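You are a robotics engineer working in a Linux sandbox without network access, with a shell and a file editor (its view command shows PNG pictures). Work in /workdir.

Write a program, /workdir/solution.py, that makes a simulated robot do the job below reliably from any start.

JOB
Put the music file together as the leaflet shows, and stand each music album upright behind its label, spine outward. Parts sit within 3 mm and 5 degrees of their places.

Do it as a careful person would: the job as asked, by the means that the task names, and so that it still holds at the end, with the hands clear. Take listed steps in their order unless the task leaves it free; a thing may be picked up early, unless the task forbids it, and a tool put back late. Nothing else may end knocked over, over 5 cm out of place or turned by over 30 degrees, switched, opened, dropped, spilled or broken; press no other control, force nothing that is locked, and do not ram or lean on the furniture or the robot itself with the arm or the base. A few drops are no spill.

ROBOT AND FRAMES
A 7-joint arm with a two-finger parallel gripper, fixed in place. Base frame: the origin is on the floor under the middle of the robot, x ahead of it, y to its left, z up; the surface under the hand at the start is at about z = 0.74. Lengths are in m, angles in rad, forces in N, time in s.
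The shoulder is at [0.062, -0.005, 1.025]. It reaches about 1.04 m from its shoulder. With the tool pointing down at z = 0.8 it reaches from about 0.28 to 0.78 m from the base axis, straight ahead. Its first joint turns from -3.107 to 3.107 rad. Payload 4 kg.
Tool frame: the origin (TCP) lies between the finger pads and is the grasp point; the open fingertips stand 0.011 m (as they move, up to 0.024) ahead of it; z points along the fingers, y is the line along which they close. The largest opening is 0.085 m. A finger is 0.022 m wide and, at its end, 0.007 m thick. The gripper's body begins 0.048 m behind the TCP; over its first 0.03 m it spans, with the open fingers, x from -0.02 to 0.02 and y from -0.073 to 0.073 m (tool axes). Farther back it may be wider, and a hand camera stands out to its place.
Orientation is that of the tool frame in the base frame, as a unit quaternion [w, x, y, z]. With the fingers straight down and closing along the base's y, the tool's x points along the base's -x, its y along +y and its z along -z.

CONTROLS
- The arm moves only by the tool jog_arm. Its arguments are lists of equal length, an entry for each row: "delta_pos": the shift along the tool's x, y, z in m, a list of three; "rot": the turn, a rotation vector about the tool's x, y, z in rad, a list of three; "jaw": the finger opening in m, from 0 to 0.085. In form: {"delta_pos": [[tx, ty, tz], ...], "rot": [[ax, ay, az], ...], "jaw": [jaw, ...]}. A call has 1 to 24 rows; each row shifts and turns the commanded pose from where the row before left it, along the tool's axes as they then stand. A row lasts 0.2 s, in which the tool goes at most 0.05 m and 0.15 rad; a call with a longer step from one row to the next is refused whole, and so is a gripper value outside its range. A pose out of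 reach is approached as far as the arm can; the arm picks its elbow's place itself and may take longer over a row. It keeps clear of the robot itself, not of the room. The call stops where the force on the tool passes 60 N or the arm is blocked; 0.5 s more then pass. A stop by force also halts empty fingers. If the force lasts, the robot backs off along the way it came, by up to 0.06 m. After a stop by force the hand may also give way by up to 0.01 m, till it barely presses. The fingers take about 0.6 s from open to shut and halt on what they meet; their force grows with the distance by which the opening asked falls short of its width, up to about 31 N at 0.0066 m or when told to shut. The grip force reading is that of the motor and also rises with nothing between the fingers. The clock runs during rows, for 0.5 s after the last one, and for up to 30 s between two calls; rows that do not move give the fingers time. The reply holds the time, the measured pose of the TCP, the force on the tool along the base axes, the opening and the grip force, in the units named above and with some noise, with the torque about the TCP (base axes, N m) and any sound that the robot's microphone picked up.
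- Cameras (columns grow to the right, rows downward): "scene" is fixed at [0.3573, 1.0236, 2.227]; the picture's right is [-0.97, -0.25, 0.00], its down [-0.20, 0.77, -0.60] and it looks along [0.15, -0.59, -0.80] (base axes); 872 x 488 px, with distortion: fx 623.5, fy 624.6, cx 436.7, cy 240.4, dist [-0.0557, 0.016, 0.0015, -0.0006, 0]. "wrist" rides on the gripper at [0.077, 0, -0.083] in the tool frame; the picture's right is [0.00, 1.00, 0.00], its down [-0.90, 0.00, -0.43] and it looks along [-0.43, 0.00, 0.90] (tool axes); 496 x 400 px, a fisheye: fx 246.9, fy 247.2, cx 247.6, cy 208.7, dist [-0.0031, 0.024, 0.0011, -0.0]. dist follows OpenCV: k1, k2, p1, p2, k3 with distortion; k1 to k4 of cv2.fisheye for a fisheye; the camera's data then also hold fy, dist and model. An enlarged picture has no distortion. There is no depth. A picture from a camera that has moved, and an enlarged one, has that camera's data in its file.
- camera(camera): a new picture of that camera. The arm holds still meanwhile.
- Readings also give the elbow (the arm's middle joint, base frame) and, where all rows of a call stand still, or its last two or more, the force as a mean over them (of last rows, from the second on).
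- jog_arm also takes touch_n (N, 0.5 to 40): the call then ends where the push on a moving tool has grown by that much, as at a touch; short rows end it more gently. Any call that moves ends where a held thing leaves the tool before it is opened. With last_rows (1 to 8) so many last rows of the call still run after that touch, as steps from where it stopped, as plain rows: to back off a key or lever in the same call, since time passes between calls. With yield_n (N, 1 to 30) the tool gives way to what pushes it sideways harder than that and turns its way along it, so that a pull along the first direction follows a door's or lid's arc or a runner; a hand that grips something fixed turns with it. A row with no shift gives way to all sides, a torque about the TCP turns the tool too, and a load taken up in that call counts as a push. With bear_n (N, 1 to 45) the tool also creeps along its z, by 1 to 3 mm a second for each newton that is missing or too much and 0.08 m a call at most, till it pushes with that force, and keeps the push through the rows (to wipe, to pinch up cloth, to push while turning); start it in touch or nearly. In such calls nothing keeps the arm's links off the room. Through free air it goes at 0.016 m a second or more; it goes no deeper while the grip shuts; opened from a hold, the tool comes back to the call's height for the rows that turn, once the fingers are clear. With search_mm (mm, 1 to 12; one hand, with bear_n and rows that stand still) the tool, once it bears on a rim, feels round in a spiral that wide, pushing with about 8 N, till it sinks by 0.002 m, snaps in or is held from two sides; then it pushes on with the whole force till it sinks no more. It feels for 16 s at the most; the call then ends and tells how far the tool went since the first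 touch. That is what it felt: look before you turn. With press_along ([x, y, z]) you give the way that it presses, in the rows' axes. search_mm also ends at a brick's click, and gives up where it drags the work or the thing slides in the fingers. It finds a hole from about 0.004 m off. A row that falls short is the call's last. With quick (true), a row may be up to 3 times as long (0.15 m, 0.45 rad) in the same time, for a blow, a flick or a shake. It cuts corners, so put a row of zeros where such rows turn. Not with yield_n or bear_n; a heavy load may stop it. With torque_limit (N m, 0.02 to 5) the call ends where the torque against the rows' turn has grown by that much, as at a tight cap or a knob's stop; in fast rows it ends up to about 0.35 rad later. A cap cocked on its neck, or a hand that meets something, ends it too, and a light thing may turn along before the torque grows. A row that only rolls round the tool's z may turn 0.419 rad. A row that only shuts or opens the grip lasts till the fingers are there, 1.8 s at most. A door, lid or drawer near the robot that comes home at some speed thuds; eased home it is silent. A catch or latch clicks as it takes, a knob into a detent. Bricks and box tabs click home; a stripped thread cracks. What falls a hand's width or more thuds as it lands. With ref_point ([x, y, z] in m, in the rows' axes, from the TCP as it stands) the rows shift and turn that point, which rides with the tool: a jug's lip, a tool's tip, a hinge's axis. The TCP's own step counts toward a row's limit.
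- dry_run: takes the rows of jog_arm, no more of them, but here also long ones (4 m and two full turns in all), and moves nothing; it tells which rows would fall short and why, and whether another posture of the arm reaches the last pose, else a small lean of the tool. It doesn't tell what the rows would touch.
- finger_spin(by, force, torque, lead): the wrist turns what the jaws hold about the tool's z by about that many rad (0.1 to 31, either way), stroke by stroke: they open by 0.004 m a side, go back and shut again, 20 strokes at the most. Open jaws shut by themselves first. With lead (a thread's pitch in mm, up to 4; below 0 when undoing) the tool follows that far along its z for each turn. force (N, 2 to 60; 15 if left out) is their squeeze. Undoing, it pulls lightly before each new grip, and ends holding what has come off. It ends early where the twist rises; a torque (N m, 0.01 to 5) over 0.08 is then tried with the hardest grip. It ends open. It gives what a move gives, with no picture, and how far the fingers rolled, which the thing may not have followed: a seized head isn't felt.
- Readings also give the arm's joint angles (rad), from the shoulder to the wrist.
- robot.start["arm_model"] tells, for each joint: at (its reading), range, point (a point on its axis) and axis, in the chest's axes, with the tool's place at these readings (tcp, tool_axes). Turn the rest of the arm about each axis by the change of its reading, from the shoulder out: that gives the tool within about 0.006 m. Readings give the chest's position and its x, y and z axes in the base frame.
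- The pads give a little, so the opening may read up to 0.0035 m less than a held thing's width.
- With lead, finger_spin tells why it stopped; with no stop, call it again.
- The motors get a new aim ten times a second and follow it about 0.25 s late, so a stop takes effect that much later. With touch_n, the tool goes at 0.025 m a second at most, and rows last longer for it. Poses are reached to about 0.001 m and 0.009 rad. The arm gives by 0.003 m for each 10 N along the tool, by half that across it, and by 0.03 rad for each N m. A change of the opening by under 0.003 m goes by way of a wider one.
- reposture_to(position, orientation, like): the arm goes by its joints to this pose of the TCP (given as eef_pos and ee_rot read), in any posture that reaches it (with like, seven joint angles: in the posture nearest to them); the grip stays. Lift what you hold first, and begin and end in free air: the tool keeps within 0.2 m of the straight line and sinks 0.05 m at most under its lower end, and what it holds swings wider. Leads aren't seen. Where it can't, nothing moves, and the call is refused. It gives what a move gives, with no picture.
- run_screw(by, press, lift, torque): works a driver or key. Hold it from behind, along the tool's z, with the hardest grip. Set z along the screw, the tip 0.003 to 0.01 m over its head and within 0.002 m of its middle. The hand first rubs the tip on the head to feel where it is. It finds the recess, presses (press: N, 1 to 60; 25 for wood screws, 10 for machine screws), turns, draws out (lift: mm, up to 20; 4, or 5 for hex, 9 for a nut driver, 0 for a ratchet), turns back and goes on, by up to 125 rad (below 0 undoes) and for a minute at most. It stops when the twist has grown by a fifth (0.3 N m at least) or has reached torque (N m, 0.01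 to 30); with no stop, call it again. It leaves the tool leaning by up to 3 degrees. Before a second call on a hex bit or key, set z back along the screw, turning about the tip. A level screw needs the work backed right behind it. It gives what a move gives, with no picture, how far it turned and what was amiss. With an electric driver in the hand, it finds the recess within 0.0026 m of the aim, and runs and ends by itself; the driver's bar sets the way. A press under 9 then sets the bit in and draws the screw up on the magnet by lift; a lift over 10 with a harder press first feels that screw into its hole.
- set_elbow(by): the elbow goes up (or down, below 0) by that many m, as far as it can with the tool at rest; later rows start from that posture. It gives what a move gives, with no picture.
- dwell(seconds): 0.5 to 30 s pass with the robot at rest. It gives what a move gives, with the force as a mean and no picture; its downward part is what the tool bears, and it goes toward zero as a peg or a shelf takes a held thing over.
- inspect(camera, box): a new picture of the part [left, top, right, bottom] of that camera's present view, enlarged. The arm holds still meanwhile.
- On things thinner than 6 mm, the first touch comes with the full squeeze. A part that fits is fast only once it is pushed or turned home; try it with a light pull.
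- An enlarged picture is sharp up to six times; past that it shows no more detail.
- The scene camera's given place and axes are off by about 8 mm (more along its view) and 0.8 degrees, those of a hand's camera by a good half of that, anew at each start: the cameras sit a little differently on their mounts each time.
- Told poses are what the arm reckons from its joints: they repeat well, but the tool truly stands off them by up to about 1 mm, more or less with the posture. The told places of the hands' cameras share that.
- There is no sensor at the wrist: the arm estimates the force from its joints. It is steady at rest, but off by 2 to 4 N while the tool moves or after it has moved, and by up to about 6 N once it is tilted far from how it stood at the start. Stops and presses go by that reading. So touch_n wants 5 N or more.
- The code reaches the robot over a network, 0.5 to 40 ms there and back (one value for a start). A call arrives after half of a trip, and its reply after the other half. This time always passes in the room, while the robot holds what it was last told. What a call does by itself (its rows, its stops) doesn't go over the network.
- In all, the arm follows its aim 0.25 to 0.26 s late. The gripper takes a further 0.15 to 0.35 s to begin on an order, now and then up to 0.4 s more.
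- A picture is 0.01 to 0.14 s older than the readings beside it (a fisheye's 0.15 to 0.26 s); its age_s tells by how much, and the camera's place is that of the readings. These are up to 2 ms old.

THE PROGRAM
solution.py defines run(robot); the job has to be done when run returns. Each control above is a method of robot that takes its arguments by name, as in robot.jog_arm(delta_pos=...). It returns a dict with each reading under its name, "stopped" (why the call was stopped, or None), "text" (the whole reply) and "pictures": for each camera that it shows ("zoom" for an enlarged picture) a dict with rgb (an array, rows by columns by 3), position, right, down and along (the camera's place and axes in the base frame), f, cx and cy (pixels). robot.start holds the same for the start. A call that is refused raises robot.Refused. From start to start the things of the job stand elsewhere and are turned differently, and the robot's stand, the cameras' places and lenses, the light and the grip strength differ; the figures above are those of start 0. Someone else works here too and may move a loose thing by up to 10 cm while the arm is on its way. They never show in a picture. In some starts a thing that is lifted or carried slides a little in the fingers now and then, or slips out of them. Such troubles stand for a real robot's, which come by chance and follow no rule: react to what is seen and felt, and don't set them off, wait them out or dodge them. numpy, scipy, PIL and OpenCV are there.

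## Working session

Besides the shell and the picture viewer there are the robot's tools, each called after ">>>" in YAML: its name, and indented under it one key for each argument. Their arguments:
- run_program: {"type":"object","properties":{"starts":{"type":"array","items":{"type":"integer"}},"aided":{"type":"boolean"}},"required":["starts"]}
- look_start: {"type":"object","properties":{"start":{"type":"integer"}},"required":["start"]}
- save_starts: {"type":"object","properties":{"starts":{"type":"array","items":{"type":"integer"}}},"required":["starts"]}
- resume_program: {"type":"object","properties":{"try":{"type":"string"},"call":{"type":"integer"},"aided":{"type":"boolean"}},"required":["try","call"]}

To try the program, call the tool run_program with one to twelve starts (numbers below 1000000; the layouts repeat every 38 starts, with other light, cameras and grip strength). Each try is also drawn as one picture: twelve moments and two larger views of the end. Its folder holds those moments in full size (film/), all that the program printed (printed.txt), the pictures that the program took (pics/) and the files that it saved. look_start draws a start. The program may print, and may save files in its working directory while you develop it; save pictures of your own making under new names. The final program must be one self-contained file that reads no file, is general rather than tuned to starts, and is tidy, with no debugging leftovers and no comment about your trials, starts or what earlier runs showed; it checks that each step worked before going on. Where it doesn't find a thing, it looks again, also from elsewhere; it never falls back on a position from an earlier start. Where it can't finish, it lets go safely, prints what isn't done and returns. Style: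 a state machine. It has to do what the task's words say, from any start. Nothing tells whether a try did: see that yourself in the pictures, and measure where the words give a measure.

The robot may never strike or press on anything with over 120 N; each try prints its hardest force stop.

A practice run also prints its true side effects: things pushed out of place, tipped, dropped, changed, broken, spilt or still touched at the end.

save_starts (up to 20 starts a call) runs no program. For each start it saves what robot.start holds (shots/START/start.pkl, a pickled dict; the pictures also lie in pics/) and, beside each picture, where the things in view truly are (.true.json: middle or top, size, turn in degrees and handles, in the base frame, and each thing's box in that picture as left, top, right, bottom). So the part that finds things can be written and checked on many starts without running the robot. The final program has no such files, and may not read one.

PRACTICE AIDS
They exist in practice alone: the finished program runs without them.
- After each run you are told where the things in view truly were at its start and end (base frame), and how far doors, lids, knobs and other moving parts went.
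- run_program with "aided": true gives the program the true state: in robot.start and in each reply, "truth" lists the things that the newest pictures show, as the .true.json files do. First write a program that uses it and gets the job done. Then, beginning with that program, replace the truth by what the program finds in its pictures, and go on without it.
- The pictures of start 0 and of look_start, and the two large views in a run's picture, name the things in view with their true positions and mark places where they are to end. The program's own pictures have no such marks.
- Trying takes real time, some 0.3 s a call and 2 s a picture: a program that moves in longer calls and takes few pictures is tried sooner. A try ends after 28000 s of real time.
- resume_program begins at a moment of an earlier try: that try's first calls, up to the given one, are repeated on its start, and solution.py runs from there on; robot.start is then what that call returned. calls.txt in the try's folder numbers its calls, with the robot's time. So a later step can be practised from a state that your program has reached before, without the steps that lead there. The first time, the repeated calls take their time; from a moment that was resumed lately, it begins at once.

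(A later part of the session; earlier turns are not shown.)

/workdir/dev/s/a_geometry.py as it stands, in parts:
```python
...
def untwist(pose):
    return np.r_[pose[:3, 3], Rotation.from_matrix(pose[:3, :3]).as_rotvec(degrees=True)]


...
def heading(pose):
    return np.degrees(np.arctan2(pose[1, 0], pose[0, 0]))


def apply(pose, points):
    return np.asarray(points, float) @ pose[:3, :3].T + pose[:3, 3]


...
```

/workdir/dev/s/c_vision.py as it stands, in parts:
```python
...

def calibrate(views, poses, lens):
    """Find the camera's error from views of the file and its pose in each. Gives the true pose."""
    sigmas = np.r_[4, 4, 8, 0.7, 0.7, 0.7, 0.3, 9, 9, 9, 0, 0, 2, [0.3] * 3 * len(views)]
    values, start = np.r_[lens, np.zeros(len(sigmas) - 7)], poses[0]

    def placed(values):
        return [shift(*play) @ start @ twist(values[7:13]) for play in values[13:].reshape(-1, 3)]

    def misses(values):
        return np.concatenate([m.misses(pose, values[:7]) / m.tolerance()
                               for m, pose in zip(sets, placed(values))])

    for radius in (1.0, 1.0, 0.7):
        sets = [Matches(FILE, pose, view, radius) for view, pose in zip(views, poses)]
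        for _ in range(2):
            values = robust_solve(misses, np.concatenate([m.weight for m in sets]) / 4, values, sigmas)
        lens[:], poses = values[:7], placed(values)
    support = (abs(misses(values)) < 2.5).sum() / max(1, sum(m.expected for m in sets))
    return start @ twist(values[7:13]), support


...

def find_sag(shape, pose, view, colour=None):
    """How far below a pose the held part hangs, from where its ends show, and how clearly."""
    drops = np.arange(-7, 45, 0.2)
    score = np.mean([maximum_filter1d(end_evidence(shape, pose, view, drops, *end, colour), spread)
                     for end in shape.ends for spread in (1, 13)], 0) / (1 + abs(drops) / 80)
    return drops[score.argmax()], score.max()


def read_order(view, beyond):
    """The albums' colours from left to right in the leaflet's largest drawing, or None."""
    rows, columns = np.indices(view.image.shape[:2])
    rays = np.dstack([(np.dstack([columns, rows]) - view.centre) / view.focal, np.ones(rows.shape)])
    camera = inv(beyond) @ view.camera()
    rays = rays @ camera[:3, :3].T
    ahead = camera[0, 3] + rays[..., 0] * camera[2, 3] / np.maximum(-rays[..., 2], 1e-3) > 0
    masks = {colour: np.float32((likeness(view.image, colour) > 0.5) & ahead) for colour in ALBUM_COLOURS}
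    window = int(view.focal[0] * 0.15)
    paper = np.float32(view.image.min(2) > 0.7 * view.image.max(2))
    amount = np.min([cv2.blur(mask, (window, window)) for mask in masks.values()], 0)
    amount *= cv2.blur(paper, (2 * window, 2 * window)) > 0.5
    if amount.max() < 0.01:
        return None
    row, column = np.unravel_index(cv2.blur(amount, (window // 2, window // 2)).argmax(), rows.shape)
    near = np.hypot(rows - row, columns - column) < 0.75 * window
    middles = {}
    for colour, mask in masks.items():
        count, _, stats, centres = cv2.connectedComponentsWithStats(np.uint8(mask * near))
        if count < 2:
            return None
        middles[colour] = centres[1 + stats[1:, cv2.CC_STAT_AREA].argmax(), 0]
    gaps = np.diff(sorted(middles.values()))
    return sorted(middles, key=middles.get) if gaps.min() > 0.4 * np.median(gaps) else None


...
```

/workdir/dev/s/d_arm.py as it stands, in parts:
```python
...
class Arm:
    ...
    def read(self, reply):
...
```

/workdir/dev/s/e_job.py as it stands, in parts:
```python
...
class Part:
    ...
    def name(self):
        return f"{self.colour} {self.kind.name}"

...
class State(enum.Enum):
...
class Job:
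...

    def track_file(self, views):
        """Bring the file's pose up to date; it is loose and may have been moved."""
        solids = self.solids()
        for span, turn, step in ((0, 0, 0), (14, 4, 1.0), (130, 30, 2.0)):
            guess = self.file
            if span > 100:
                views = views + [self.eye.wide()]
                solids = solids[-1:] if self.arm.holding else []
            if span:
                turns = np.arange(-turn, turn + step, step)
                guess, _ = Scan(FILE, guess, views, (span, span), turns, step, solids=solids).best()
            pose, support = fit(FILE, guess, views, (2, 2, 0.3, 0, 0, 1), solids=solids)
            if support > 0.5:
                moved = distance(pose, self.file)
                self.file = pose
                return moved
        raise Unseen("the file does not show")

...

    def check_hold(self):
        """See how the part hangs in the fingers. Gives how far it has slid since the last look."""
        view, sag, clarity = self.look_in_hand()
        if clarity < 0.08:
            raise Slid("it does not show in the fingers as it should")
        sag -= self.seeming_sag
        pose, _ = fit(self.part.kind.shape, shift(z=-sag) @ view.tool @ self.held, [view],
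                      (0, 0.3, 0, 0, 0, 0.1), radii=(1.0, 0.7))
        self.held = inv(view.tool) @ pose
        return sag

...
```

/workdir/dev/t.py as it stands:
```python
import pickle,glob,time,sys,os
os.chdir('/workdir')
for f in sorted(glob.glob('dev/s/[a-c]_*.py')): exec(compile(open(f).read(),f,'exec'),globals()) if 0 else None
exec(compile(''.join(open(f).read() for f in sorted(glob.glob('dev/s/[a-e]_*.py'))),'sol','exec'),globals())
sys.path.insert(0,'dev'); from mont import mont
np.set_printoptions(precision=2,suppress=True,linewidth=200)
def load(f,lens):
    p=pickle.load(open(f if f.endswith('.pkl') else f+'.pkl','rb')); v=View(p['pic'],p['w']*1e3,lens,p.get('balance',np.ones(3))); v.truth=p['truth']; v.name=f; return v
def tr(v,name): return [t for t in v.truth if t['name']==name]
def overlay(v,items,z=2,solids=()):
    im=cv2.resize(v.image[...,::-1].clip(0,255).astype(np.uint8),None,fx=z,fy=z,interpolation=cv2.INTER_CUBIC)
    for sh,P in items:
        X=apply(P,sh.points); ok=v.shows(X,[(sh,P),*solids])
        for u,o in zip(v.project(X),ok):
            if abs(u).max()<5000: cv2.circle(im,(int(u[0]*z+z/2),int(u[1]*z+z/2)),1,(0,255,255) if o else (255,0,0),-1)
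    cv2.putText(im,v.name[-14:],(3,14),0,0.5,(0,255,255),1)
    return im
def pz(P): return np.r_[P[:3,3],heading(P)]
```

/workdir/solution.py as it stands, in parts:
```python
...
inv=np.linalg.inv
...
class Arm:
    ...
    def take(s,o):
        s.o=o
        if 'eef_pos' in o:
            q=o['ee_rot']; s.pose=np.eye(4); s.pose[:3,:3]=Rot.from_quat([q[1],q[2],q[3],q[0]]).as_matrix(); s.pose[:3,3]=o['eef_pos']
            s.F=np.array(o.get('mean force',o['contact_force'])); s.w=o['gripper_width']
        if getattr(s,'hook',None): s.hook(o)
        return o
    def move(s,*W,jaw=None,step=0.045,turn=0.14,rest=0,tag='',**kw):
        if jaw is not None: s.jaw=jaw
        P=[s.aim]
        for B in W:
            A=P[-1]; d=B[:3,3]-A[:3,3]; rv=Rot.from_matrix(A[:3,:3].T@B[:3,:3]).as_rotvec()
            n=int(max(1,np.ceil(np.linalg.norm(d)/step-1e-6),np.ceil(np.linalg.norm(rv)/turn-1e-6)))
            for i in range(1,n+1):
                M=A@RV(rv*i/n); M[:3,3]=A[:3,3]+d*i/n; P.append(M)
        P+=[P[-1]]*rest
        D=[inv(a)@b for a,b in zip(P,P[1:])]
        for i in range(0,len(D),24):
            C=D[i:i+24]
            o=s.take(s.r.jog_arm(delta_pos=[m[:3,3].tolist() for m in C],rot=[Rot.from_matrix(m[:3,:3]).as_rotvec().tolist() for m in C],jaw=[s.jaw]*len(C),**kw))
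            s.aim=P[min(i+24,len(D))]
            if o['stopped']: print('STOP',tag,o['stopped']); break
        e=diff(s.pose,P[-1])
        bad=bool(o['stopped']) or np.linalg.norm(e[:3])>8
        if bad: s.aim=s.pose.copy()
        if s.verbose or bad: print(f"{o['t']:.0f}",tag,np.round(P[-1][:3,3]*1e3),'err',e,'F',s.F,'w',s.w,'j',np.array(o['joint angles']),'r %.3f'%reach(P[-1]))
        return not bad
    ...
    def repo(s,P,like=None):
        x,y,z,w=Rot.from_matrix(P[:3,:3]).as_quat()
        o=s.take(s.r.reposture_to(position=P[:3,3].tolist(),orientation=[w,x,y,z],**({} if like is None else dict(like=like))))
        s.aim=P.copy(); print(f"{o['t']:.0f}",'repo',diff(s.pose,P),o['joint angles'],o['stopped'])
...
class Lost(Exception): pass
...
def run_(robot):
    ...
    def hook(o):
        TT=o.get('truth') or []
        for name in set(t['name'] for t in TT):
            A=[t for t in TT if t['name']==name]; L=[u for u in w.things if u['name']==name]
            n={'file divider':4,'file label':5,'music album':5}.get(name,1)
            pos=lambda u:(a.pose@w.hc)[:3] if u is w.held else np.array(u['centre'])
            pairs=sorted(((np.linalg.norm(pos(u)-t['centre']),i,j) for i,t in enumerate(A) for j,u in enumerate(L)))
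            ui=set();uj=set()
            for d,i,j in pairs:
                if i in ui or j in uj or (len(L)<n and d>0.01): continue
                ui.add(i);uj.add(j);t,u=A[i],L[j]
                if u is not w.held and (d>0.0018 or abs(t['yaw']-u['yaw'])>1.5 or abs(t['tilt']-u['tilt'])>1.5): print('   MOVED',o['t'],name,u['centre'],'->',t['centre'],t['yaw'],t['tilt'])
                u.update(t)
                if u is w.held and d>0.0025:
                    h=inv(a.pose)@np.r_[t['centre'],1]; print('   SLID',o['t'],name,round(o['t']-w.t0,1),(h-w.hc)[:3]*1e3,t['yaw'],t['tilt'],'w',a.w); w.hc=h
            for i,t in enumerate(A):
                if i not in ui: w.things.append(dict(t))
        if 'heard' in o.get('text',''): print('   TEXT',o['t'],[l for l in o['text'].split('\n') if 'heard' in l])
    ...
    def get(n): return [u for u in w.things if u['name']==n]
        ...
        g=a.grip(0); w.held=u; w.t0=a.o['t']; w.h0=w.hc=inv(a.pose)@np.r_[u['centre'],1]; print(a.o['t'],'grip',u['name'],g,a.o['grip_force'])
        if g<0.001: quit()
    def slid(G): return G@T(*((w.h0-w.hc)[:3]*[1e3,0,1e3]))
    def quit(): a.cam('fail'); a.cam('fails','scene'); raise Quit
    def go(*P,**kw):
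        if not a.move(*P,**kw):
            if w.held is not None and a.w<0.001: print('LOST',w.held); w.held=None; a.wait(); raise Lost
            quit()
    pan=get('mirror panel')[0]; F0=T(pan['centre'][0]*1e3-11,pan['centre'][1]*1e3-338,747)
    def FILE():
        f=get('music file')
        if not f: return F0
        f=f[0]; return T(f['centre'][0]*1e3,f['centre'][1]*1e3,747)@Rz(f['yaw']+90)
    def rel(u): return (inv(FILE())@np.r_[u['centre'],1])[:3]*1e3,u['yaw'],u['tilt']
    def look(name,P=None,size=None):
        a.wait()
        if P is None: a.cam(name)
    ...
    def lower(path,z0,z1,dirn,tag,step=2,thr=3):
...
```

```bash
cd /workdir; cat > dev/z_debug.py <<'E'


# ================================================================ DEV WRAPPER (not part of the final program)
import pickle, builtins, traceback
np.set_printoptions(precision=1, suppress=True, linewidth=220)
class D: n = 0; t = 0; truth = []; job = None; last = {}; stop_after = None
def log(*a):
    with open('log.txt', 'a') as f: builtins.print(f'{D.t:5.0f}', *a, file=f)
def print(*a): log('PRINT', *a); builtins.print(f'{D.t:.0f}', *a)
NAMES = {'mirror panel': 'mirror panel', 'divider': 'file divider', 'label': 'file label', 'album': 'music album'}
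def terr(name, shape, pose):
    c = apply(pose, (0, 0, shape.size[2] / 2)); L = [t for t in D.truth if t['name'] == name]
    if not L: return ''
    t = min(L, key=lambda t: norm(np.multiply(t['centre'], 1e3) - c))
    return f"err {c - np.multiply(t['centre'], 1e3)} tyaw {t['yaw']} tilt {t['tilt']}"
def perr(part, pose=None): return terr(NAMES[part.kind.name], part.kind.shape, part.pose if pose is None else pose)
def pz(P): return np.r_[P[:3, 3], heading(P)]
def wrap(cls, name, after=None, before=None):
    f = getattr(cls, name) if cls else globals()[name]
    def g(*a, **k):
        if before: before(*a, **k)
        r = f(*a, **k)
        if after: after(r, *a, **k)
        return r
    setattr(cls, name, g) if cls else globals().__setitem__(name, g)
def note(reply):
    D.t = reply.get('t', D.t)
    if reply.get('truth'): D.truth = reply['truth']
    for l in reply.get('text', '').split('\n'):
        if 'heard' in l: log('   SOUND', l[:120])
class Spy:
    def __init__(s, r): s.r = r; s.start = r.start; s.Refused = r.Refused
    def __getattr__(s, n):
        def f(**k):
            try: o = getattr(s.r, n)(**k)
            except s.r.Refused as e: log('   REFUSED', n, str(e)[:200]); raise
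            note(o)
            if o['stopped']: log('   STOP', n, o['stopped'], 'F', o.get('contact_force'))
            if n == 'reposture_to' and abs(np.subtract(o['joint angles'], k['like'])).max() > 0.3: log('   POSTURE', np.round(k['like'], 2).tolist(), o['joint angles'])
            return o
        return f
def saved(v, eye, picture):
    D.n += 1; j = D.job
    pickle.dump(dict(pic=picture, w=eye.arm.opening / 1e3, lens=eye.lens.copy(), balance=eye.balance, truth=D.truth,
        file=j and j.file, held=j and j.held, part=j and j.part and (j.part.kind.name, j.part.kind is STANDING, j.part.colour, j.part.pose),
        parts=j and [(p.kind.name, p.kind is STANDING, p.colour, p.goal, p.pose, p.done) for p in j.parts]), open(f'v{D.n:03d}.pkl', 'wb'))
wrap(Eye, 'view', saved)
wrap(Scan, 'best', lambda r, *a, **k: D.last.__setitem__('scan', max(round(r[1], 2), D.last.get('scan', 0))) or D.last.setdefault('scans', []).append(round(r[1], 2)))
wrap(None, 'fit', lambda r, *a, **k: D.last.setdefault('fit', []).append(round(float(r[1]), 2)))
wrap(None, 'find_sag', lambda r, *a, **k: log('   sag', f'v{D.n}', np.round(r, 2).tolist()))
wrap(None, 'read_order', lambda r, *a, **k: log('   order', f'v{D.n}', r))
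wrap(None, 'calibrate', lambda r, v, p, lens: log('   cal', np.round(lens, 2).tolist(), pz(r[0]), round(r[1], 2), terr('music file', FILE, r[0]), take()))
def take():
    s = f"v{D.n} scan {D.last.get('scan')} fit {D.last.get('fit')}"; D.last.clear(); return s
wrap(Job, 'measure', lambda r, j, p, *a: log('   measure', take(), pz(p.pose), perr(p)))
wrap(Job, 'track_file', lambda r, j, v: log('   file', take(), pz(j.file), terr('music file', FILE, j.file)))
wrap(Job, 'check_hold', lambda r, j: log('   hold', take(), 'grip', inv(j.held)[:3, 3], perr(j.part, j.arm.aim @ j.held)))
wrap(Job, 'verify', lambda r, j, p, v: log('   verify', p.name(), take(), untwist(inv(j.file @ p.goal) @ p.pose), p.done, perr(p)))
wrap(Job, 'react', lambda r, j, s, t: log('   REACT', take(), '->', r.name))
def surveyed(r, j):
    log('   scores', f'v{D.n}', D.last.get('scans')); D.last.clear()
    for p in j.parts:
        if not p.done: log('     ', p.name(), None if p.pose is None else (pz(inv(j.file) @ p.pose), perr(p)))
    if D.stop_after == 'survey': raise SystemExit
wrap(Job, 'survey', surveyed)
_feel = Job.feel_down
def feel(j, path, start, end, *a, **k):
    D.forces = []
    try:
        for h in _feel(j, path, start, end, *a, **k): D.forces.append(f'BEAR@{h:.0f}'); yield h
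    finally: log('   feel', start, ' '.join(D.forces[-26:])); D.forces = None
Job.feel_down = feel; D.forces = None
wrap(Job, 'bring', lambda r, j, *a, **k: D.forces is not None and D.forces.append(f'{j.arm.force[2]:.1f}'))
for _s in State:
    if _s is not State.DONE: wrap(Job, _s.name.lower(), before=lambda j, _s=_s: log(_s.name, j.part.name() if j.part else '', j.arm.joints, take() if D.last else ''))
def run(robot):
    D.job = None; job = Job(Spy(robot)); D.job = job
    try: job.run()
    except SystemExit: pass
    except Exception: print(traceback.format_exc()[-900:])
    for t in D.truth: log('END', t['name'], t['centre'], t['yaw'], t['tilt'])
E
cat > dev/build.sh <<'E'
#!/bin/bash
cd /workdir; cat dev/s/[a-e]_*.py > solution.py
if [ "$1" != final ]; then cat dev/z_debug.py >> solution.py; [ -n "$1" ] && echo "$1" >> solution.py; fi
python3 -c "exec(compile(open('solution.py').read(),'solution.py','exec'))" && wc -l solution.py
E
chmod +x dev/build.sh; dev/build.sh "D.stop_after='survey'"
```

```text
1315 solution.py
```

>>> run_program:
  starts: [19,14,7]
  aided: true

```text
start 19: the program ran to its end; ended at 89 s after 51 calls; force stops 0; side effects: none; picture: runs/016_start19/film.png
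truly, at the start (base frame, m): mirror panel middle [0.535, 0.388, 0.833], turned 0.0 degrees; file divider middle [0.535, 0.348, 0.815], turned -90.0 degrees; file divider middle [0.535, 0.308, 0.815], turned -90.0 degrees; file divider middle [0.535, 0.268, 0.815], turned -90.0 degrees; file divider middle [0.535, 0.228, 0.815], turned -90.0 degrees; file label middle [0.37, 0.262, 0.784], turned -90.0 degrees; music album middle [0.505, -0.215, 0.827], turned -90.0 degrees; file label middle [0.37, 0.406, 0.784], turned -90.0 degrees; music album middle [0.505, -0.307, 0.827], turned -90.0 degrees; file label middle [0.37, 0.214, 0.784], turned -90.0 degrees; music album middle [0.505, -0.169, 0.827], turned -90.0 degrees; file label middle [0.37, 0.358, 0.784], turned -90.0 degrees; music album middle [0.505, -0.261, 0.827], turned -90.0 degrees; file label middle [0.37, 0.31, 0.784], turned -90.0 degrees; music album middle [0.505, -0.123, 0.827], turned -90.0 degrees; label strip middle [0.37, 0.31, 0.757], turned 0.0 degrees
truly, at the end (base frame, m): mirror panel middle [0.535, 0.388, 0.833], turned 0.0 degrees; file divider middle [0.535, 0.348, 0.815], turned -90.0 degrees; file divider middle [0.535, 0.308, 0.815], turned -90.0 degrees; file divider middle [0.535, 0.268, 0.815], turned -90.0 degrees; file divider middle [0.535, 0.228, 0.815], turned -90.0 degrees; file label middle [0.37, 0.262, 0.784], turned -90.0 degrees; music album middle [0.505, -0.215, 0.827], turned -90.0 degrees; file label middle [0.37, 0.406, 0.784], turned -90.0 degrees; music album middle [0.505, -0.307, 0.827], turned -90.0 degrees; file label middle [0.37, 0.214, 0.784], turned -90.0 degrees; music album middle [0.505, -0.169, 0.827], turned -90.0 degrees; file label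 middle [0.37, 0.358, 0.784], turned -90.0 degrees; music album middle [0.505, -0.261, 0.827], turned -90.0 degrees; file label middle [0.37, 0.31, 0.784], turned -90.0 degrees; music album middle [0.505, -0.123, 0.827], turned -90.0 degrees; book block middle [0.505, -0.215, 0.772], turned -90.0 degrees

start 14: the program ran to its end; ended at 86 s after 51 calls; force stops 0; side effects: none; picture: runs/016_start14/film.png
truly, at the start (base frame, m): mirror panel middle [0.685, 0.238, 0.833], turned 0.0 degrees; file divider middle [0.685, 0.198, 0.815], turned -90.0 degrees; file divider middle [0.685, 0.158, 0.815], turned -90.0 degrees; file divider middle [0.685, 0.118, 0.815], turned -90.0 degrees; file divider middle [0.685, 0.078, 0.815], turned -90.0 degrees; file label middle [0.52, 0.112, 0.784], turned -90.0 degrees; music album middle [0.655, -0.365, 0.827], turned -90.0 degrees; file label middle [0.52, 0.256, 0.784], turned -90.0 degrees; music album middle [0.655, -0.457, 0.827], turned -90.0 degrees; file label middle [0.52, 0.064, 0.784], turned -90.0 degrees; music album middle [0.655, -0.319, 0.827], turned -90.0 degrees; file label middle [0.52, 0.208, 0.784], turned -90.0 degrees; music album middle [0.655, -0.411, 0.827], turned -90.0 degrees; file label middle [0.52, 0.16, 0.784], turned -90.0 degrees; music album middle [0.655, -0.273, 0.827], turned -90.0 degrees; music file middle [0.674, -0.1, 0.818], turned -90.0 degrees
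truly, at the end (base frame, m): mirror panel middle [0.685, 0.238, 0.833], turned 0.0 degrees; file divider middle [0.685, 0.198, 0.815], turned -90.0 degrees; file divider middle [0.685, 0.158, 0.815], turned -90.0 degrees; file divider middle [0.685, 0.118, 0.815], turned -90.0 degrees; file divider middle [0.685, 0.078, 0.815], turned -90.0 degrees; file label middle [0.52, 0.112, 0.784], turned -90.0 degrees; music album middle [0.655, -0.365, 0.827], turned -90.0 degrees; file label middle [0.52, 0.256, 0.784], turned -90.0 degrees; music album middle [0.655, -0.457, 0.827], turned -90.0 degrees; file label middle [0.52, 0.064, 0.784], turned -90.0 degrees; music album middle [0.655, -0.319, 0.827], turned -90.0 degrees; file label middle [0.52, 0.208, 0.784], turned -90.0 degrees; music album middle [0.655, -0.411, 0.827], turned -90.0 degrees; file label middle [0.52, 0.16, 0.784], turned -90.0 degrees; music album middle [0.655, -0.273, 0.827], turned -90.0 degrees; book block middle [0.655, -0.365, 0.772], turned -90.0 degrees

start 7: the program ran to its end; ended at 86 s after 51 calls; force stops 0; side effects: none; picture: runs/016_start7/film.png
truly, at the start (base frame, m): mirror panel middle [0.685, 0.388, 0.833], turned 0.0 degrees; file divider middle [0.685, 0.348, 0.815], turned -90.0 degrees; file divider middle [0.685, 0.308, 0.815], turned -90.0 degrees; file divider middle [0.685, 0.268, 0.815], turned -90.0 degrees; file divider middle [0.685, 0.228, 0.815], turned -90.0 degrees; file label middle [0.52, 0.262, 0.784], turned -90.0 degrees; music album middle [0.655, -0.215, 0.827], turned -90.0 degrees; file label middle [0.52, 0.406, 0.784], turned -90.0 degrees; music album middle [0.655, -0.307, 0.827], turned -90.0 degrees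; file label middle [0.52, 0.214, 0.784], turned -90.0 degrees; music album middle [0.655, -0.169, 0.827], turned -90.0 degrees; file label middle [0.52, 0.358, 0.784], turned -90.0 degrees; music album middle [0.655, -0.261, 0.827], turned -90.0 degrees; file label middle [0.52, 0.31, 0.784], turned -90.0 degrees; music album middle [0.655, -0.123, 0.827], turned -90.0 degrees; book block middle [0.655, -0.215, 0.772], turned -90.0 degrees
truly, at the end (base frame, m): mirror panel middle [0.685, 0.388, 0.833], turned 0.0 degrees; file divider middle [0.685, 0.348, 0.815], turned -90.0 degrees; file divider middle [0.685, 0.308, 0.815], turned -90.0 degrees; file divider middle [0.685, 0.268, 0.815], turned -90.0 degrees; file divider middle [0.685, 0.228, 0.815], turned -90.0 degrees; file label middle [0.52, 0.262, 0.784], turned -90.0 degrees; music album middle [0.655, -0.215, 0.827], turned -90.0 degrees; file label middle [0.52, 0.406, 0.784], turned -90.0 degrees; music album middle [0.655, -0.307, 0.827], turned -90.0 degrees; file label middle [0.52, 0.214, 0.784], turned -90.0 degrees; music album middle [0.655, -0.169, 0.827], turned -90.0 degrees; file label middle [0.52, 0.358, 0.784], turned -90.0 degrees; music album middle [0.655, -0.261, 0.827], turned -90.0 degrees; file label middle [0.52, 0.31, 0.784], turned -90.0 degrees; music album middle [0.655, -0.123, 0.827], turned -90.0 degrees; book block middle [0.655, -0.215, 0.772], turned -90.0 degrees
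```

```bash
cd /workdir; ls runs | tail -8; cat dev/build.sh; wc -l dev/s/* dev/z_debug.py dev/t.py; for s in 19 14 7; do echo == $s; cat runs/016_start$s/log.txt; done
```

```text
014_start7
014_start9
015_start14
015_start19
015_start3
016_start14
016_start19
016_start7
#!/bin/bash
cd /workdir; cat dev/s/[a-e]_*.py > solution.py
if [ "$1" != final ]; then cat dev/z_debug.py >> solution.py; [ -n "$1" ] && echo "$1" >> solution.py; fi
python3 -c "exec(compile(open('solution.py').read(),'solution.py','exec'))" && wc -l solution.py
   64 dev/s/a_geometry.py
  121 dev/s/b_shapes.py
  327 dev/s/c_vision.py
  140 dev/s/d_arm.py
  581 dev/s/e_job.py
   81 dev/z_debug.py
   18 dev/t.py
 1332 total
== 19
    0 FIND_FILE  [ 0.9  0.3  0.   1.5 -0.   1.4  2.3] 
   18 CALIBRATE  [-0.5  0.1  0.   1.5 -0.2  1.2  0.6] v4 scan 0.43 fit None
   65    cal [2.5, 0.72, 8.19, -0.04, -0.04, -0.41, -0.54] [524.2  50.  747.4  -0. ] 0.95 err [ 0.   0.1 -0.1] tyaw -90.0 tilt 0 v10 scan 0.64 fit [0.98, 0.95, 0.9, 0.95, 0.95, 0.95]
   65 READ_LEAFLET  [ 0.5  0.1  0.   1.8  0.2  0.9 -0.6] 
   70    order v11 ['green', 'yellow', 'purple', 'red', 'blue']
   74    order v12 ['green', 'yellow', 'purple', 'red', 'blue']
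   74 SURVEY  [ 0.4 -0.1 -0.1  2.1  0.8  0.5 -1.1] 
   88    scores v16 [0.42, 0.49, 0.48, 0.44, 0.56, 0.66, 0.64, 0.61, 0.59, 0.58, 0.14, 0.34, 0.15, 0.31, 0.17]
   88       copper mirror panel (array([ 11.5, 336. ,   6. ,  -0.5]), 'err [ 0.8 -1.9  0.2] tyaw 0.0 tilt 1')
   88       pink divider (array([ 11.5, 217.5,   6. ,  -0.5]), 'err [ 0.7 -0.4  0.8] tyaw -90.0 tilt 1')
   88       pink divider (array([ 11.5, 258. ,   6. ,  -0.5]), 'err [0.8 0.1 0.8] tyaw -90.0 tilt 1')
   88       pink divider (array([ 11.5, 297. ,   6. ,  -0.5]), 'err [ 0.8 -0.9  0.7] tyaw -90.0 tilt 1')
   88       pink divider (array([ 11.5, 177. ,   6. ,  -0.5]), 'err [ 0.7 -0.9  0.8] tyaw -90.0 tilt 1')
   88       green label None
   88       yellow label (array([-152. ,  355.5,    6. ,  100. ]), 'err [ 2.4 -0.3 -0.3] tyaw -90.0 tilt 0')
   88       purple label None
   88       red label (array([-152.,  309.,    6.,  100.]), 'err [ 2.4  1.2 -0.3] tyaw -90.0 tilt 0')
   88       blue label (array([-152. ,  259.5,    6. ,   90. ]), 'err [ 2.4 -0.3 -0.2] tyaw -90.0 tilt 0')
   88       green album (array([ -17. , -264. ,    6. ,   -0.5]), 'err [1.8 1.1 0.5] tyaw -90.0 tilt 90')
   88       yellow album (array([ -17. , -355.5,    6. ,   -0.5]), 'err [1.7 1.6 0.6] tyaw -90.0 tilt 90')
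   88       purple album (array([ -18.5, -219. ,    6. ,   -0.5]), 'err [0.3 0.1 0.5] tyaw -90.0 tilt 90')
   88       red album (array([ -17. , -310.5,    6. ,   -0.5]), 'err [1.7 0.6 0.6] tyaw -90.0 tilt 90')
   88       blue album (array([ -18.5, -172.5,    6. ,   -0.5]), 'err [0.4 0.6 0.5] tyaw -90.0 tilt 90')
   88 END mirror panel [0.535, 0.388, 0.833] 0.0 1
   88 END file divider [0.535, 0.348, 0.815] -90.0 1
   88 END file divider [0.535, 0.308, 0.815] -90.0 1
   88 END file divider [0.535, 0.268, 0.815] -90.0 1
   88 END file divider [0.535, 0.228, 0.815] -90.0 1
   88 END file label [0.37, 0.262, 0.784] -90.0 0
   88 END music album [0.505, -0.215, 0.827] -90.0 90
   88 END file label [0.37, 0.406, 0.784] -90.0 0
   88 END music album [0.505, -0.307, 0.827] -90.0 90
   88 END file label [0.37, 0.214, 0.784] -90.0 0
   88 END music album [0.505, -0.169, 0.827] -90.0 90
   88 END file label [0.37, 0.358, 0.784] -90.0 0
   88 END music album [0.505, -0.261, 0.827] -90.0 90
   88 END file label [0.37, 0.31, 0.784] -90.0 0
   88 END music album [0.505, -0.123, 0.827] -90.0 90
   88 END book block [0.505, -0.215, 0.772] -90.0 0
== 14
    0 FIND_FILE  [-0.   0.2  0.4  1.4 -0.1  1.6 -2.7] 
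   19 CALIBRATE  [-0.5  0.1  0.   1.5 -0.2  1.2  0.6] v4 scan 0.43 fit None
   62    cal [-2.97, -1.9, -0.7, -0.08, -0.07, 0.11, -0.54] [674.1 -99.6 747.8  -0. ] 0.96 err [-0.5  0.3  0.3] tyaw -90.0 tilt 0 v10 scan 0.7 fit [0.97, 0.96, 0.93, 0.98, 0.95, 0.94]
   62 READ_LEAFLET  [ 0.   0.4  0.   1.5 -0.   0.9  0. ] 
   68    order v11 ['green', 'yellow', 'purple', 'red', 'blue']
   71    order v12 ['green', 'yellow', 'purple', 'red', 'blue']
   71 SURVEY  [-0.1  0.2  0.   1.8 -0.2  0.3  0.3] 
   86    scores v16 [0.52, 0.54, 0.61, 0.49, 0.68, 0.68, 0.6, 0.6, 0.59, 0.57, 0.12, 0.36, 0.14, 0.28, 0.17]
   86       copper mirror panel (array([ 11.5, 336. ,   6. ,  -0.5]), 'err [-0.2 -1.8  1.6] tyaw 0.0 tilt 1')
   86       pink divider (array([ 11.5, 258. ,   6. ,  -0.5]), 'err [0.  0.3 1.9] tyaw -90.0 tilt 1')
   86       pink divider (array([ 11.5, 217.5,   6. ,  -0.5]), 'err [ 0.  -0.2  1.8] tyaw -90.0 tilt 1')
   86       pink divider (array([ 11.5, 178.5,   6. ,  -0.5]), 'err [-0.   0.8  1.8] tyaw -90.0 tilt 1')
   86       pink divider (array([ 11.5, 298.5,   6. ,  -0.5]), 'err [0.  0.8 2. ] tyaw -90.0 tilt 1')
   86       green label None
   86       yellow label (array([-152. ,  355.5,    6. ,  100. ]), 'err [ 1.8 -0.2  0.1] tyaw -90.0 tilt 0')
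   86       purple label None
   86       red label (array([-152.,  309.,    6.,  100.]), 'err [1.8 1.3 0. ] tyaw -90.0 tilt 0')
   86       blue label (array([-152. ,  259.5,    6. ,   90. ]), 'err [ 1.8 -0.2 -0.1] tyaw -90.0 tilt 0')
   86       green album (array([ -18.5, -264. ,    6. ,   -0.5]), 'err [-0.1  1.3  0.1] tyaw -90.0 tilt 90')
   86       yellow album (array([ -17. , -355.5,    6. ,   -0.5]), 'err [ 1.4  1.8 -0. ] tyaw -90.0 tilt 90')
   86       purple album (array([ -20. , -217.5,    6. ,   -0.5]), 'err [-1.6  1.8  0.2] tyaw -90.0 tilt 90')
   86       red album (array([ -18.5, -310.5,    6. ,   -0.5]), 'err [-0.1  0.8  0. ] tyaw -90.0 tilt 90')
   86       blue album (array([ -18.5, -172.5,    6. ,   -0.5]), 'err [-0.1  0.8  0.3] tyaw -90.0 tilt 90')
   86 END mirror panel [0.685, 0.238, 0.833] 0.0 1
   86 END file divider [0.685, 0.198, 0.815] -90.0 1
   86 END file divider [0.685, 0.158, 0.815] -90.0 1
   86 END file divider [0.685, 0.118, 0.815] -90.0 1
   86 END file divider [0.685, 0.078, 0.815] -90.0 1
   86 END file label [0.52, 0.112, 0.784] -90.0 0
   86 END music album [0.655, -0.365, 0.827] -90.0 90
   86 END file label [0.52, 0.256, 0.784] -90.0 0
   86 END music album [0.655, -0.457, 0.827] -90.0 90
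   86 END file label [0.52, 0.064, 0.784] -90.0 0
   86 END music album [0.655, -0.319, 0.827] -90.0 90
   86 END file label [0.52, 0.208, 0.784] -90.0 0
   86 END music album [0.655, -0.411, 0.827] -90.0 90
   86 END file label [0.52, 0.16, 0.784] -90.0 0
   86 END music album [0.655, -0.273, 0.827] -90.0 90
   86 END book block [0.655, -0.365, 0.772] -90.0 0
== 7
    0 FIND_FILE  [-0.4  0.5  0.5  1.3 -0.2  1.5 -2.3] 
   17 CALIBRATE  [-0.5  0.1  0.1  1.5 -0.2  1.2  0.6] v4 scan 0.43 fit None
   62    cal [4.9, 4.89, 5.27, -0.07, 0.01, 0.11, -0.57] [674.3  49.2 746.4  -0.2] 0.95 err [-0.1 -1.1 -1.1] tyaw -90.0 tilt 0 v10 scan 0.7 fit [0.97, 0.94, 0.97, 0.95, 0.96, 0.93]
   62 READ_LEAFLET  [ 0.4  0.5  0.   1.4  0.1  1.  -0.4] 
   68    order v11 ['green', 'yellow', 'purple', 'red', 'blue']
   71    order v12 ['green', 'yellow', 'purple', 'red', 'blue']
   71 SURVEY  [ 0.3  0.3  0.   1.8  0.5  0.4 -0.7] 
   86    scores v16 [0.47, 0.54, 0.5, 0.48, 0.52, 0.64, 0.61, 0.58, 0.57, 0.56, 0.11, 0.27, 0.14, 0.23, 0.14]
   86       copper mirror panel (array([ 10. , 336. ,   6. ,  -0.5]), 'err [-0.1 -3.2  0.8] tyaw 0.0 tilt 1')
   86       pink divider (array([ 11.5, 258. ,   6. ,  -0.5]), 'err [ 1.2 -1.1  1. ] tyaw -90.0 tilt 1')
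   86       pink divider (array([ 10. , 297. ,   6. ,  -0.5]), 'err [-0.1 -2.1  1.2] tyaw -90.0 tilt 1')
   86       pink divider (array([ 11.5, 217.5,   6. ,  -0.5]), 'err [ 1.1 -1.6  0.9] tyaw -90.0 tilt 1')
   86       pink divider (array([ 11.5, 178.5,   6. ,  -0.5]), 'err [ 1.  -0.6  0.7] tyaw -90.0 tilt 1')
   86       green label None
   86       yellow label (array([-152. ,  355.5,    6. ,   90. ]), 'err [ 3.2 -1.   0.1] tyaw -90.0 tilt 0')
   86       purple label None
   86       red label (array([-152. ,  307.5,    6. ,   90. ]), 'err [ 3.1 -1.  -0.1] tyaw -90.0 tilt 0')
   86       blue label None
   86       green album (array([ -18.5, -264. ,    6. ,   -0.5]), 'err [-0.4 -0.1 -1.7] tyaw -90.0 tilt 90')
   86       yellow album (array([ -17. , -357. ,    6. ,   -0.5]), 'err [ 0.8 -1.1 -2.1] tyaw -90.0 tilt 90')
   86       purple album (array([ -17. , -217.5,    6. ,   -0.5]), 'err [ 1.2  0.4 -1.5] tyaw -90.0 tilt 90')
   86       red album (array([ -18.5, -310.5,    6. ,   -0.5]), 'err [-0.6 -0.6 -1.9] tyaw -90.0 tilt 90')
   86       blue album (array([ -18.5, -172.5,    6. ,   -0.5]), 'err [-0.1 -0.6 -1.3] tyaw -90.0 tilt 90')
   86 END mirror panel [0.685, 0.388, 0.833] 0.0 1
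   86 END file divider [0.685, 0.348, 0.815] -90.0 1
   86 END file divider [0.685, 0.308, 0.815] -90.0 1
   86 END file divider [0.685, 0.268, 0.815] -90.0 1
   86 END file divider [0.685, 0.228, 0.815] -90.0 1
   86 END file label [0.52, 0.262, 0.784] -90.0 0
   86 END music album [0.655, -0.215, 0.827] -90.0 90
   86 END file label [0.52, 0.406, 0.784] -90.0 0
   86 END music album [0.655, -0.307, 0.827] -90.0 90
   86 END file label [0.52, 0.214, 0.784] -90.0 0
   86 END music album [0.655, -0.169, 0.827] -90.0 90
   86 END file label [0.52, 0.358, 0.784] -90.0 0
   86 END music album [0.655, -0.261, 0.827] -90.0 90
   86 END file label [0.52, 0.31, 0.784] -90.0 0
   86 END music album [0.655, -0.123, 0.827] -90.0 90
   86 END book block [0.655, -0.215, 0.772] -90.0 0
```

```bash
cd /workdir; cat dev/s/a_geometry.py dev/s/b_shapes.py
```

```text
"""Put the music file together and stand each album upright behind its label.

Lengths are in mm and angles in degrees, except at the calls to the robot. Poses are 4 x 4
matrices. The hand camera finds everything by fitting edge models to its pictures.
"""
import enum
import itertools
from dataclasses import dataclass

import cv2
import numpy as np
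from scipy.ndimage import map_coordinates, maximum_filter1d
from scipy.spatial.transform import Rotation

inv = np.linalg.inv
norm = np.linalg.norm


# ---------------------------------------------------------------- poses

def frame(axes, origin):
    pose = np.eye(4)
    pose[:3, :3], pose[:3, 3] = axes, origin
    return pose


def shift(x=0.0, y=0.0, z=0.0):
    return frame(np.eye(3), (x, y, z))


def twist(values):
    """The pose given by three shifts and a rotation vector."""
    return frame(cv2.Rodrigues(np.radians(np.array(values[3:6], float)))[0], values[:3])


def untwist(pose):
    return np.r_[pose[:3, 3], Rotation.from_matrix(pose[:3, :3]).as_rotvec(degrees=True)]


def pitch(angle):
    return twist((0, 0, 0, 0, angle, 0))


def yaw(angle):
    return twist((0, 0, 0, 0, 0, angle))


def heading(pose):
    return np.degrees(np.arctan2(pose[1, 0], pose[0, 0]))


def apply(pose, points):
    return np.asarray(points, float) @ pose[:3, :3].T + pose[:3, 3]


def distance(a, b):
    return norm(a[:3, 3] - b[:3, 3])


def pointing(lean=0.0):
    """Fingers down with the camera on the far side, leaning so that they point ahead."""
    return pitch(-lean) @ np.diag([1.0, -1.0, -1.0, 1.0])


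# ---------------------------------------------------------------- what the things look like

class Shape:
    """Edge samples of a thing's top faces, the boxes that it fills and where its colour shows.

    The origin is in the middle of the foot. A flat part has its length along x and z up.
    """

    def __init__(self, size, pale=False):
        self.size, self.pale = np.array(size, float), pale
        self.points, self.along, self.inward = (np.zeros((0, 3)) for _ in range(3))
        self.groups, self.boxes = [], np.zeros((0, 2, 3))
        self.painted, self.bare = np.zeros((0, 3)), np.zeros((0, 3))
        # The ends that the camera sees of a held part, each with the way along the part from it.
        self.ends = [(self.size * (0.5, 0, 1), (-1, 0, 0))]

    def edge(self, start, end, inward, count, group=None):
        self.groups += [group or str(inward)] * count
        start, end = np.array(start, float), np.array(end, float)
        steps = (np.arange(count)[:, None] + 1) / (count + 1)
        self.points = np.r_[self.points, start + (end - start) * steps]
        self.along = np.r_[self.along, [(end - start) / norm(end - start)] * count]
        self.inward = np.r_[self.inward, [inward] * count]

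    def block(self, xs, ys, top, sides="", foot=0.0, spacing=7.0, least=2):
        """A box; sides names the edges of its top face that show, in capitals the upper ones."""
        (x0, x1), (y0, y1) = sorted(xs), sorted(ys)
        self.boxes = np.r_[self.boxes, [[(x0, y0, foot), (x1, y1, top)]]]
        rims = {"x": ((x0, y0), (x0, y1), (1, 0, 0)), "X": ((x1, y0), (x1, y1), (-1, 0, 0)),
                "y": ((x0, y0), (x1, y0), (0, 1, 0)), "Y": ((x0, y1), (x1, y1), (0, -1, 0))}
        for start, end, inward in (rims[side] for side in sides):
            count = max(least, int(norm(np.subtract(start, end)) / spacing))
            self.edge((*start, top), (*end, top), inward, count)

    def shoulder(self, front, length, low, high, ys):
        """A wall whose top rises from its front end along a quarter of an ellipse."""
        angles = np.linspace(0, np.pi / 2, 15)
        curve = np.c_[front + length * (1 - np.cos(angles)), low + (high - low) * np.sin(angles)]
        for index, ((x0, z0), (x1, z1)) in enumerate(zip(curve, curve[1:])):
            self.block((x0, x1), ys, z0)
            if index > 2:
                self.edge((x0, min(ys), z0), (x1, min(ys), z1), (0, 1, 0), 1)
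                self.edge((x0, max(ys), z0), (x1, max(ys), z1), (0, -1, 0), 1)

    def ending(self, x, z, slope=0.0):
        """More samples on both sides of a flat part's top edge, just short of its end at x."""
        inner = (x - np.sign(x) * 7, z + 7 * slope)
        for side in (-1, 1):
            y = side * self.size[1] / 2
            self.edge((x, y, z), (inner[0], y, inner[1]), (0, -side, 0), 2, f"ending {x}")

    def corners(self):
        low, high = self.boxes[:, 0].min(0), self.boxes[:, 1].max(0)
        return np.array(list(itertools.product(*zip(low, high))))


def slab_shape(length, thickness, height):
    shape = Shape((length, thickness, height))
    shape.block((-length / 2, length / 2), (-thickness / 2, thickness / 2), height, "xXyY",
                spacing=length / 14, least=4)
    shape.ending(-length / 2, height)
    shape.ending(length / 2, height)
    shape.painted = np.array([(x * length, 0, height) for x in np.linspace(-0.45, 0.45, 10)])
    shape.bare = np.array([(x, 0, height) for x in (-length / 2 - 6, length / 2 + 6)])
    return shape


def label_shape():
    shape = slab_shape(24, 3, 62)
    shape.painted = np.array([(x, 0, z) for x in (-10, -4, 4, 10) for z in (60, 44, 24)])
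    shape.bare = np.array([(x, 0, z) for x in (-17, 17) for z in (60, 44)])
    shape.ends = [((12, 0, 0), (0, 0, 1)), ((-12, 0, 62), (1, 0, 0))]
    return shape


def divider_shape():
    shape = Shape((157, 4, 125))
    shape.shoulder(-78.5, 103, 75, 125, (-2, 2))
    shape.block((24.5, 78.5), (-2, 2), 125, "XyY", spacing=9, least=4)
    shape.edge((-75.7, -2, 87), (-75.7, 2, 87), (1, 0, 0), 3)
    shape.ending(-75.7, 87, slope=1.5)
    shape.ending(78.5, 125)
    shape.painted = np.array([(x, 0, 125) for x in np.linspace(10, 74, 8)])
    shape.bare = np.array([(85, 0, 125)])
    return shape


def file_shape():
    shape = Shape((180, 166, 141), pale=True)
    shape.block((-82.9, -77.9), (-76, 76), 87, "xX")
    shape.block((85.3, 90.3), (-72, 72), 60, "xX")
    for y in DIVIDER_SLOTS:
        for side in (-1, 1):
            shape.block((-77.9, -72), (y + 2.5 * side, y + 5.5 * side), 85, "XyY")
            shape.block((68.3, 80.3), (y + 2.5 * side, y + 5.5 * side), 60, "xyY")
        shape.block((-90, -87.2), (y - 6.2, y + 6.2), 80, "xXyY", foot=48)
    for side in (-1, 1):
        wall = (78 * side, 83 * side)
        shape.shoulder(-84, 118.5, 84, 141, wall)
        shape.block((34.5, 90.3), wall, 141, "XyY")
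        for rail in ((75.3, 80.3), (85.3, 90.3)):
            shape.block(rail, (73 * side, 78 * side), 137, "xX")
    return shape


DIVIDER_SLOTS = (-48, -16, 16, 48)
COMPARTMENTS = (64, 32, 0, -32, -64)
FILE = file_shape()
PANEL = slab_shape(155, 4, 160)
DIVIDER = divider_shape()
LABEL = label_shape()
ALBUM_LYING = slab_shape(210, 14, 148)
ALBUM_STANDING = slab_shape(148, 14, 210)

# Hue, its spread, and the least and the most saturation.
COLOURS = {"red": (0, 12, 0.5, 1), "yellow": (48, 8, 0.55, 1), "green": (127, 20, 0.36, 1),
           "blue": (220, 16, 0.42, 1), "purple": (268, 20, 0.35, 1),
           "pink": (10, 14, 0.18, 0.5), "copper": (14, 16, 0.15, 0.8)}
ALBUM_COLOURS = ("red", "yellow", "green", "blue", "purple")
```

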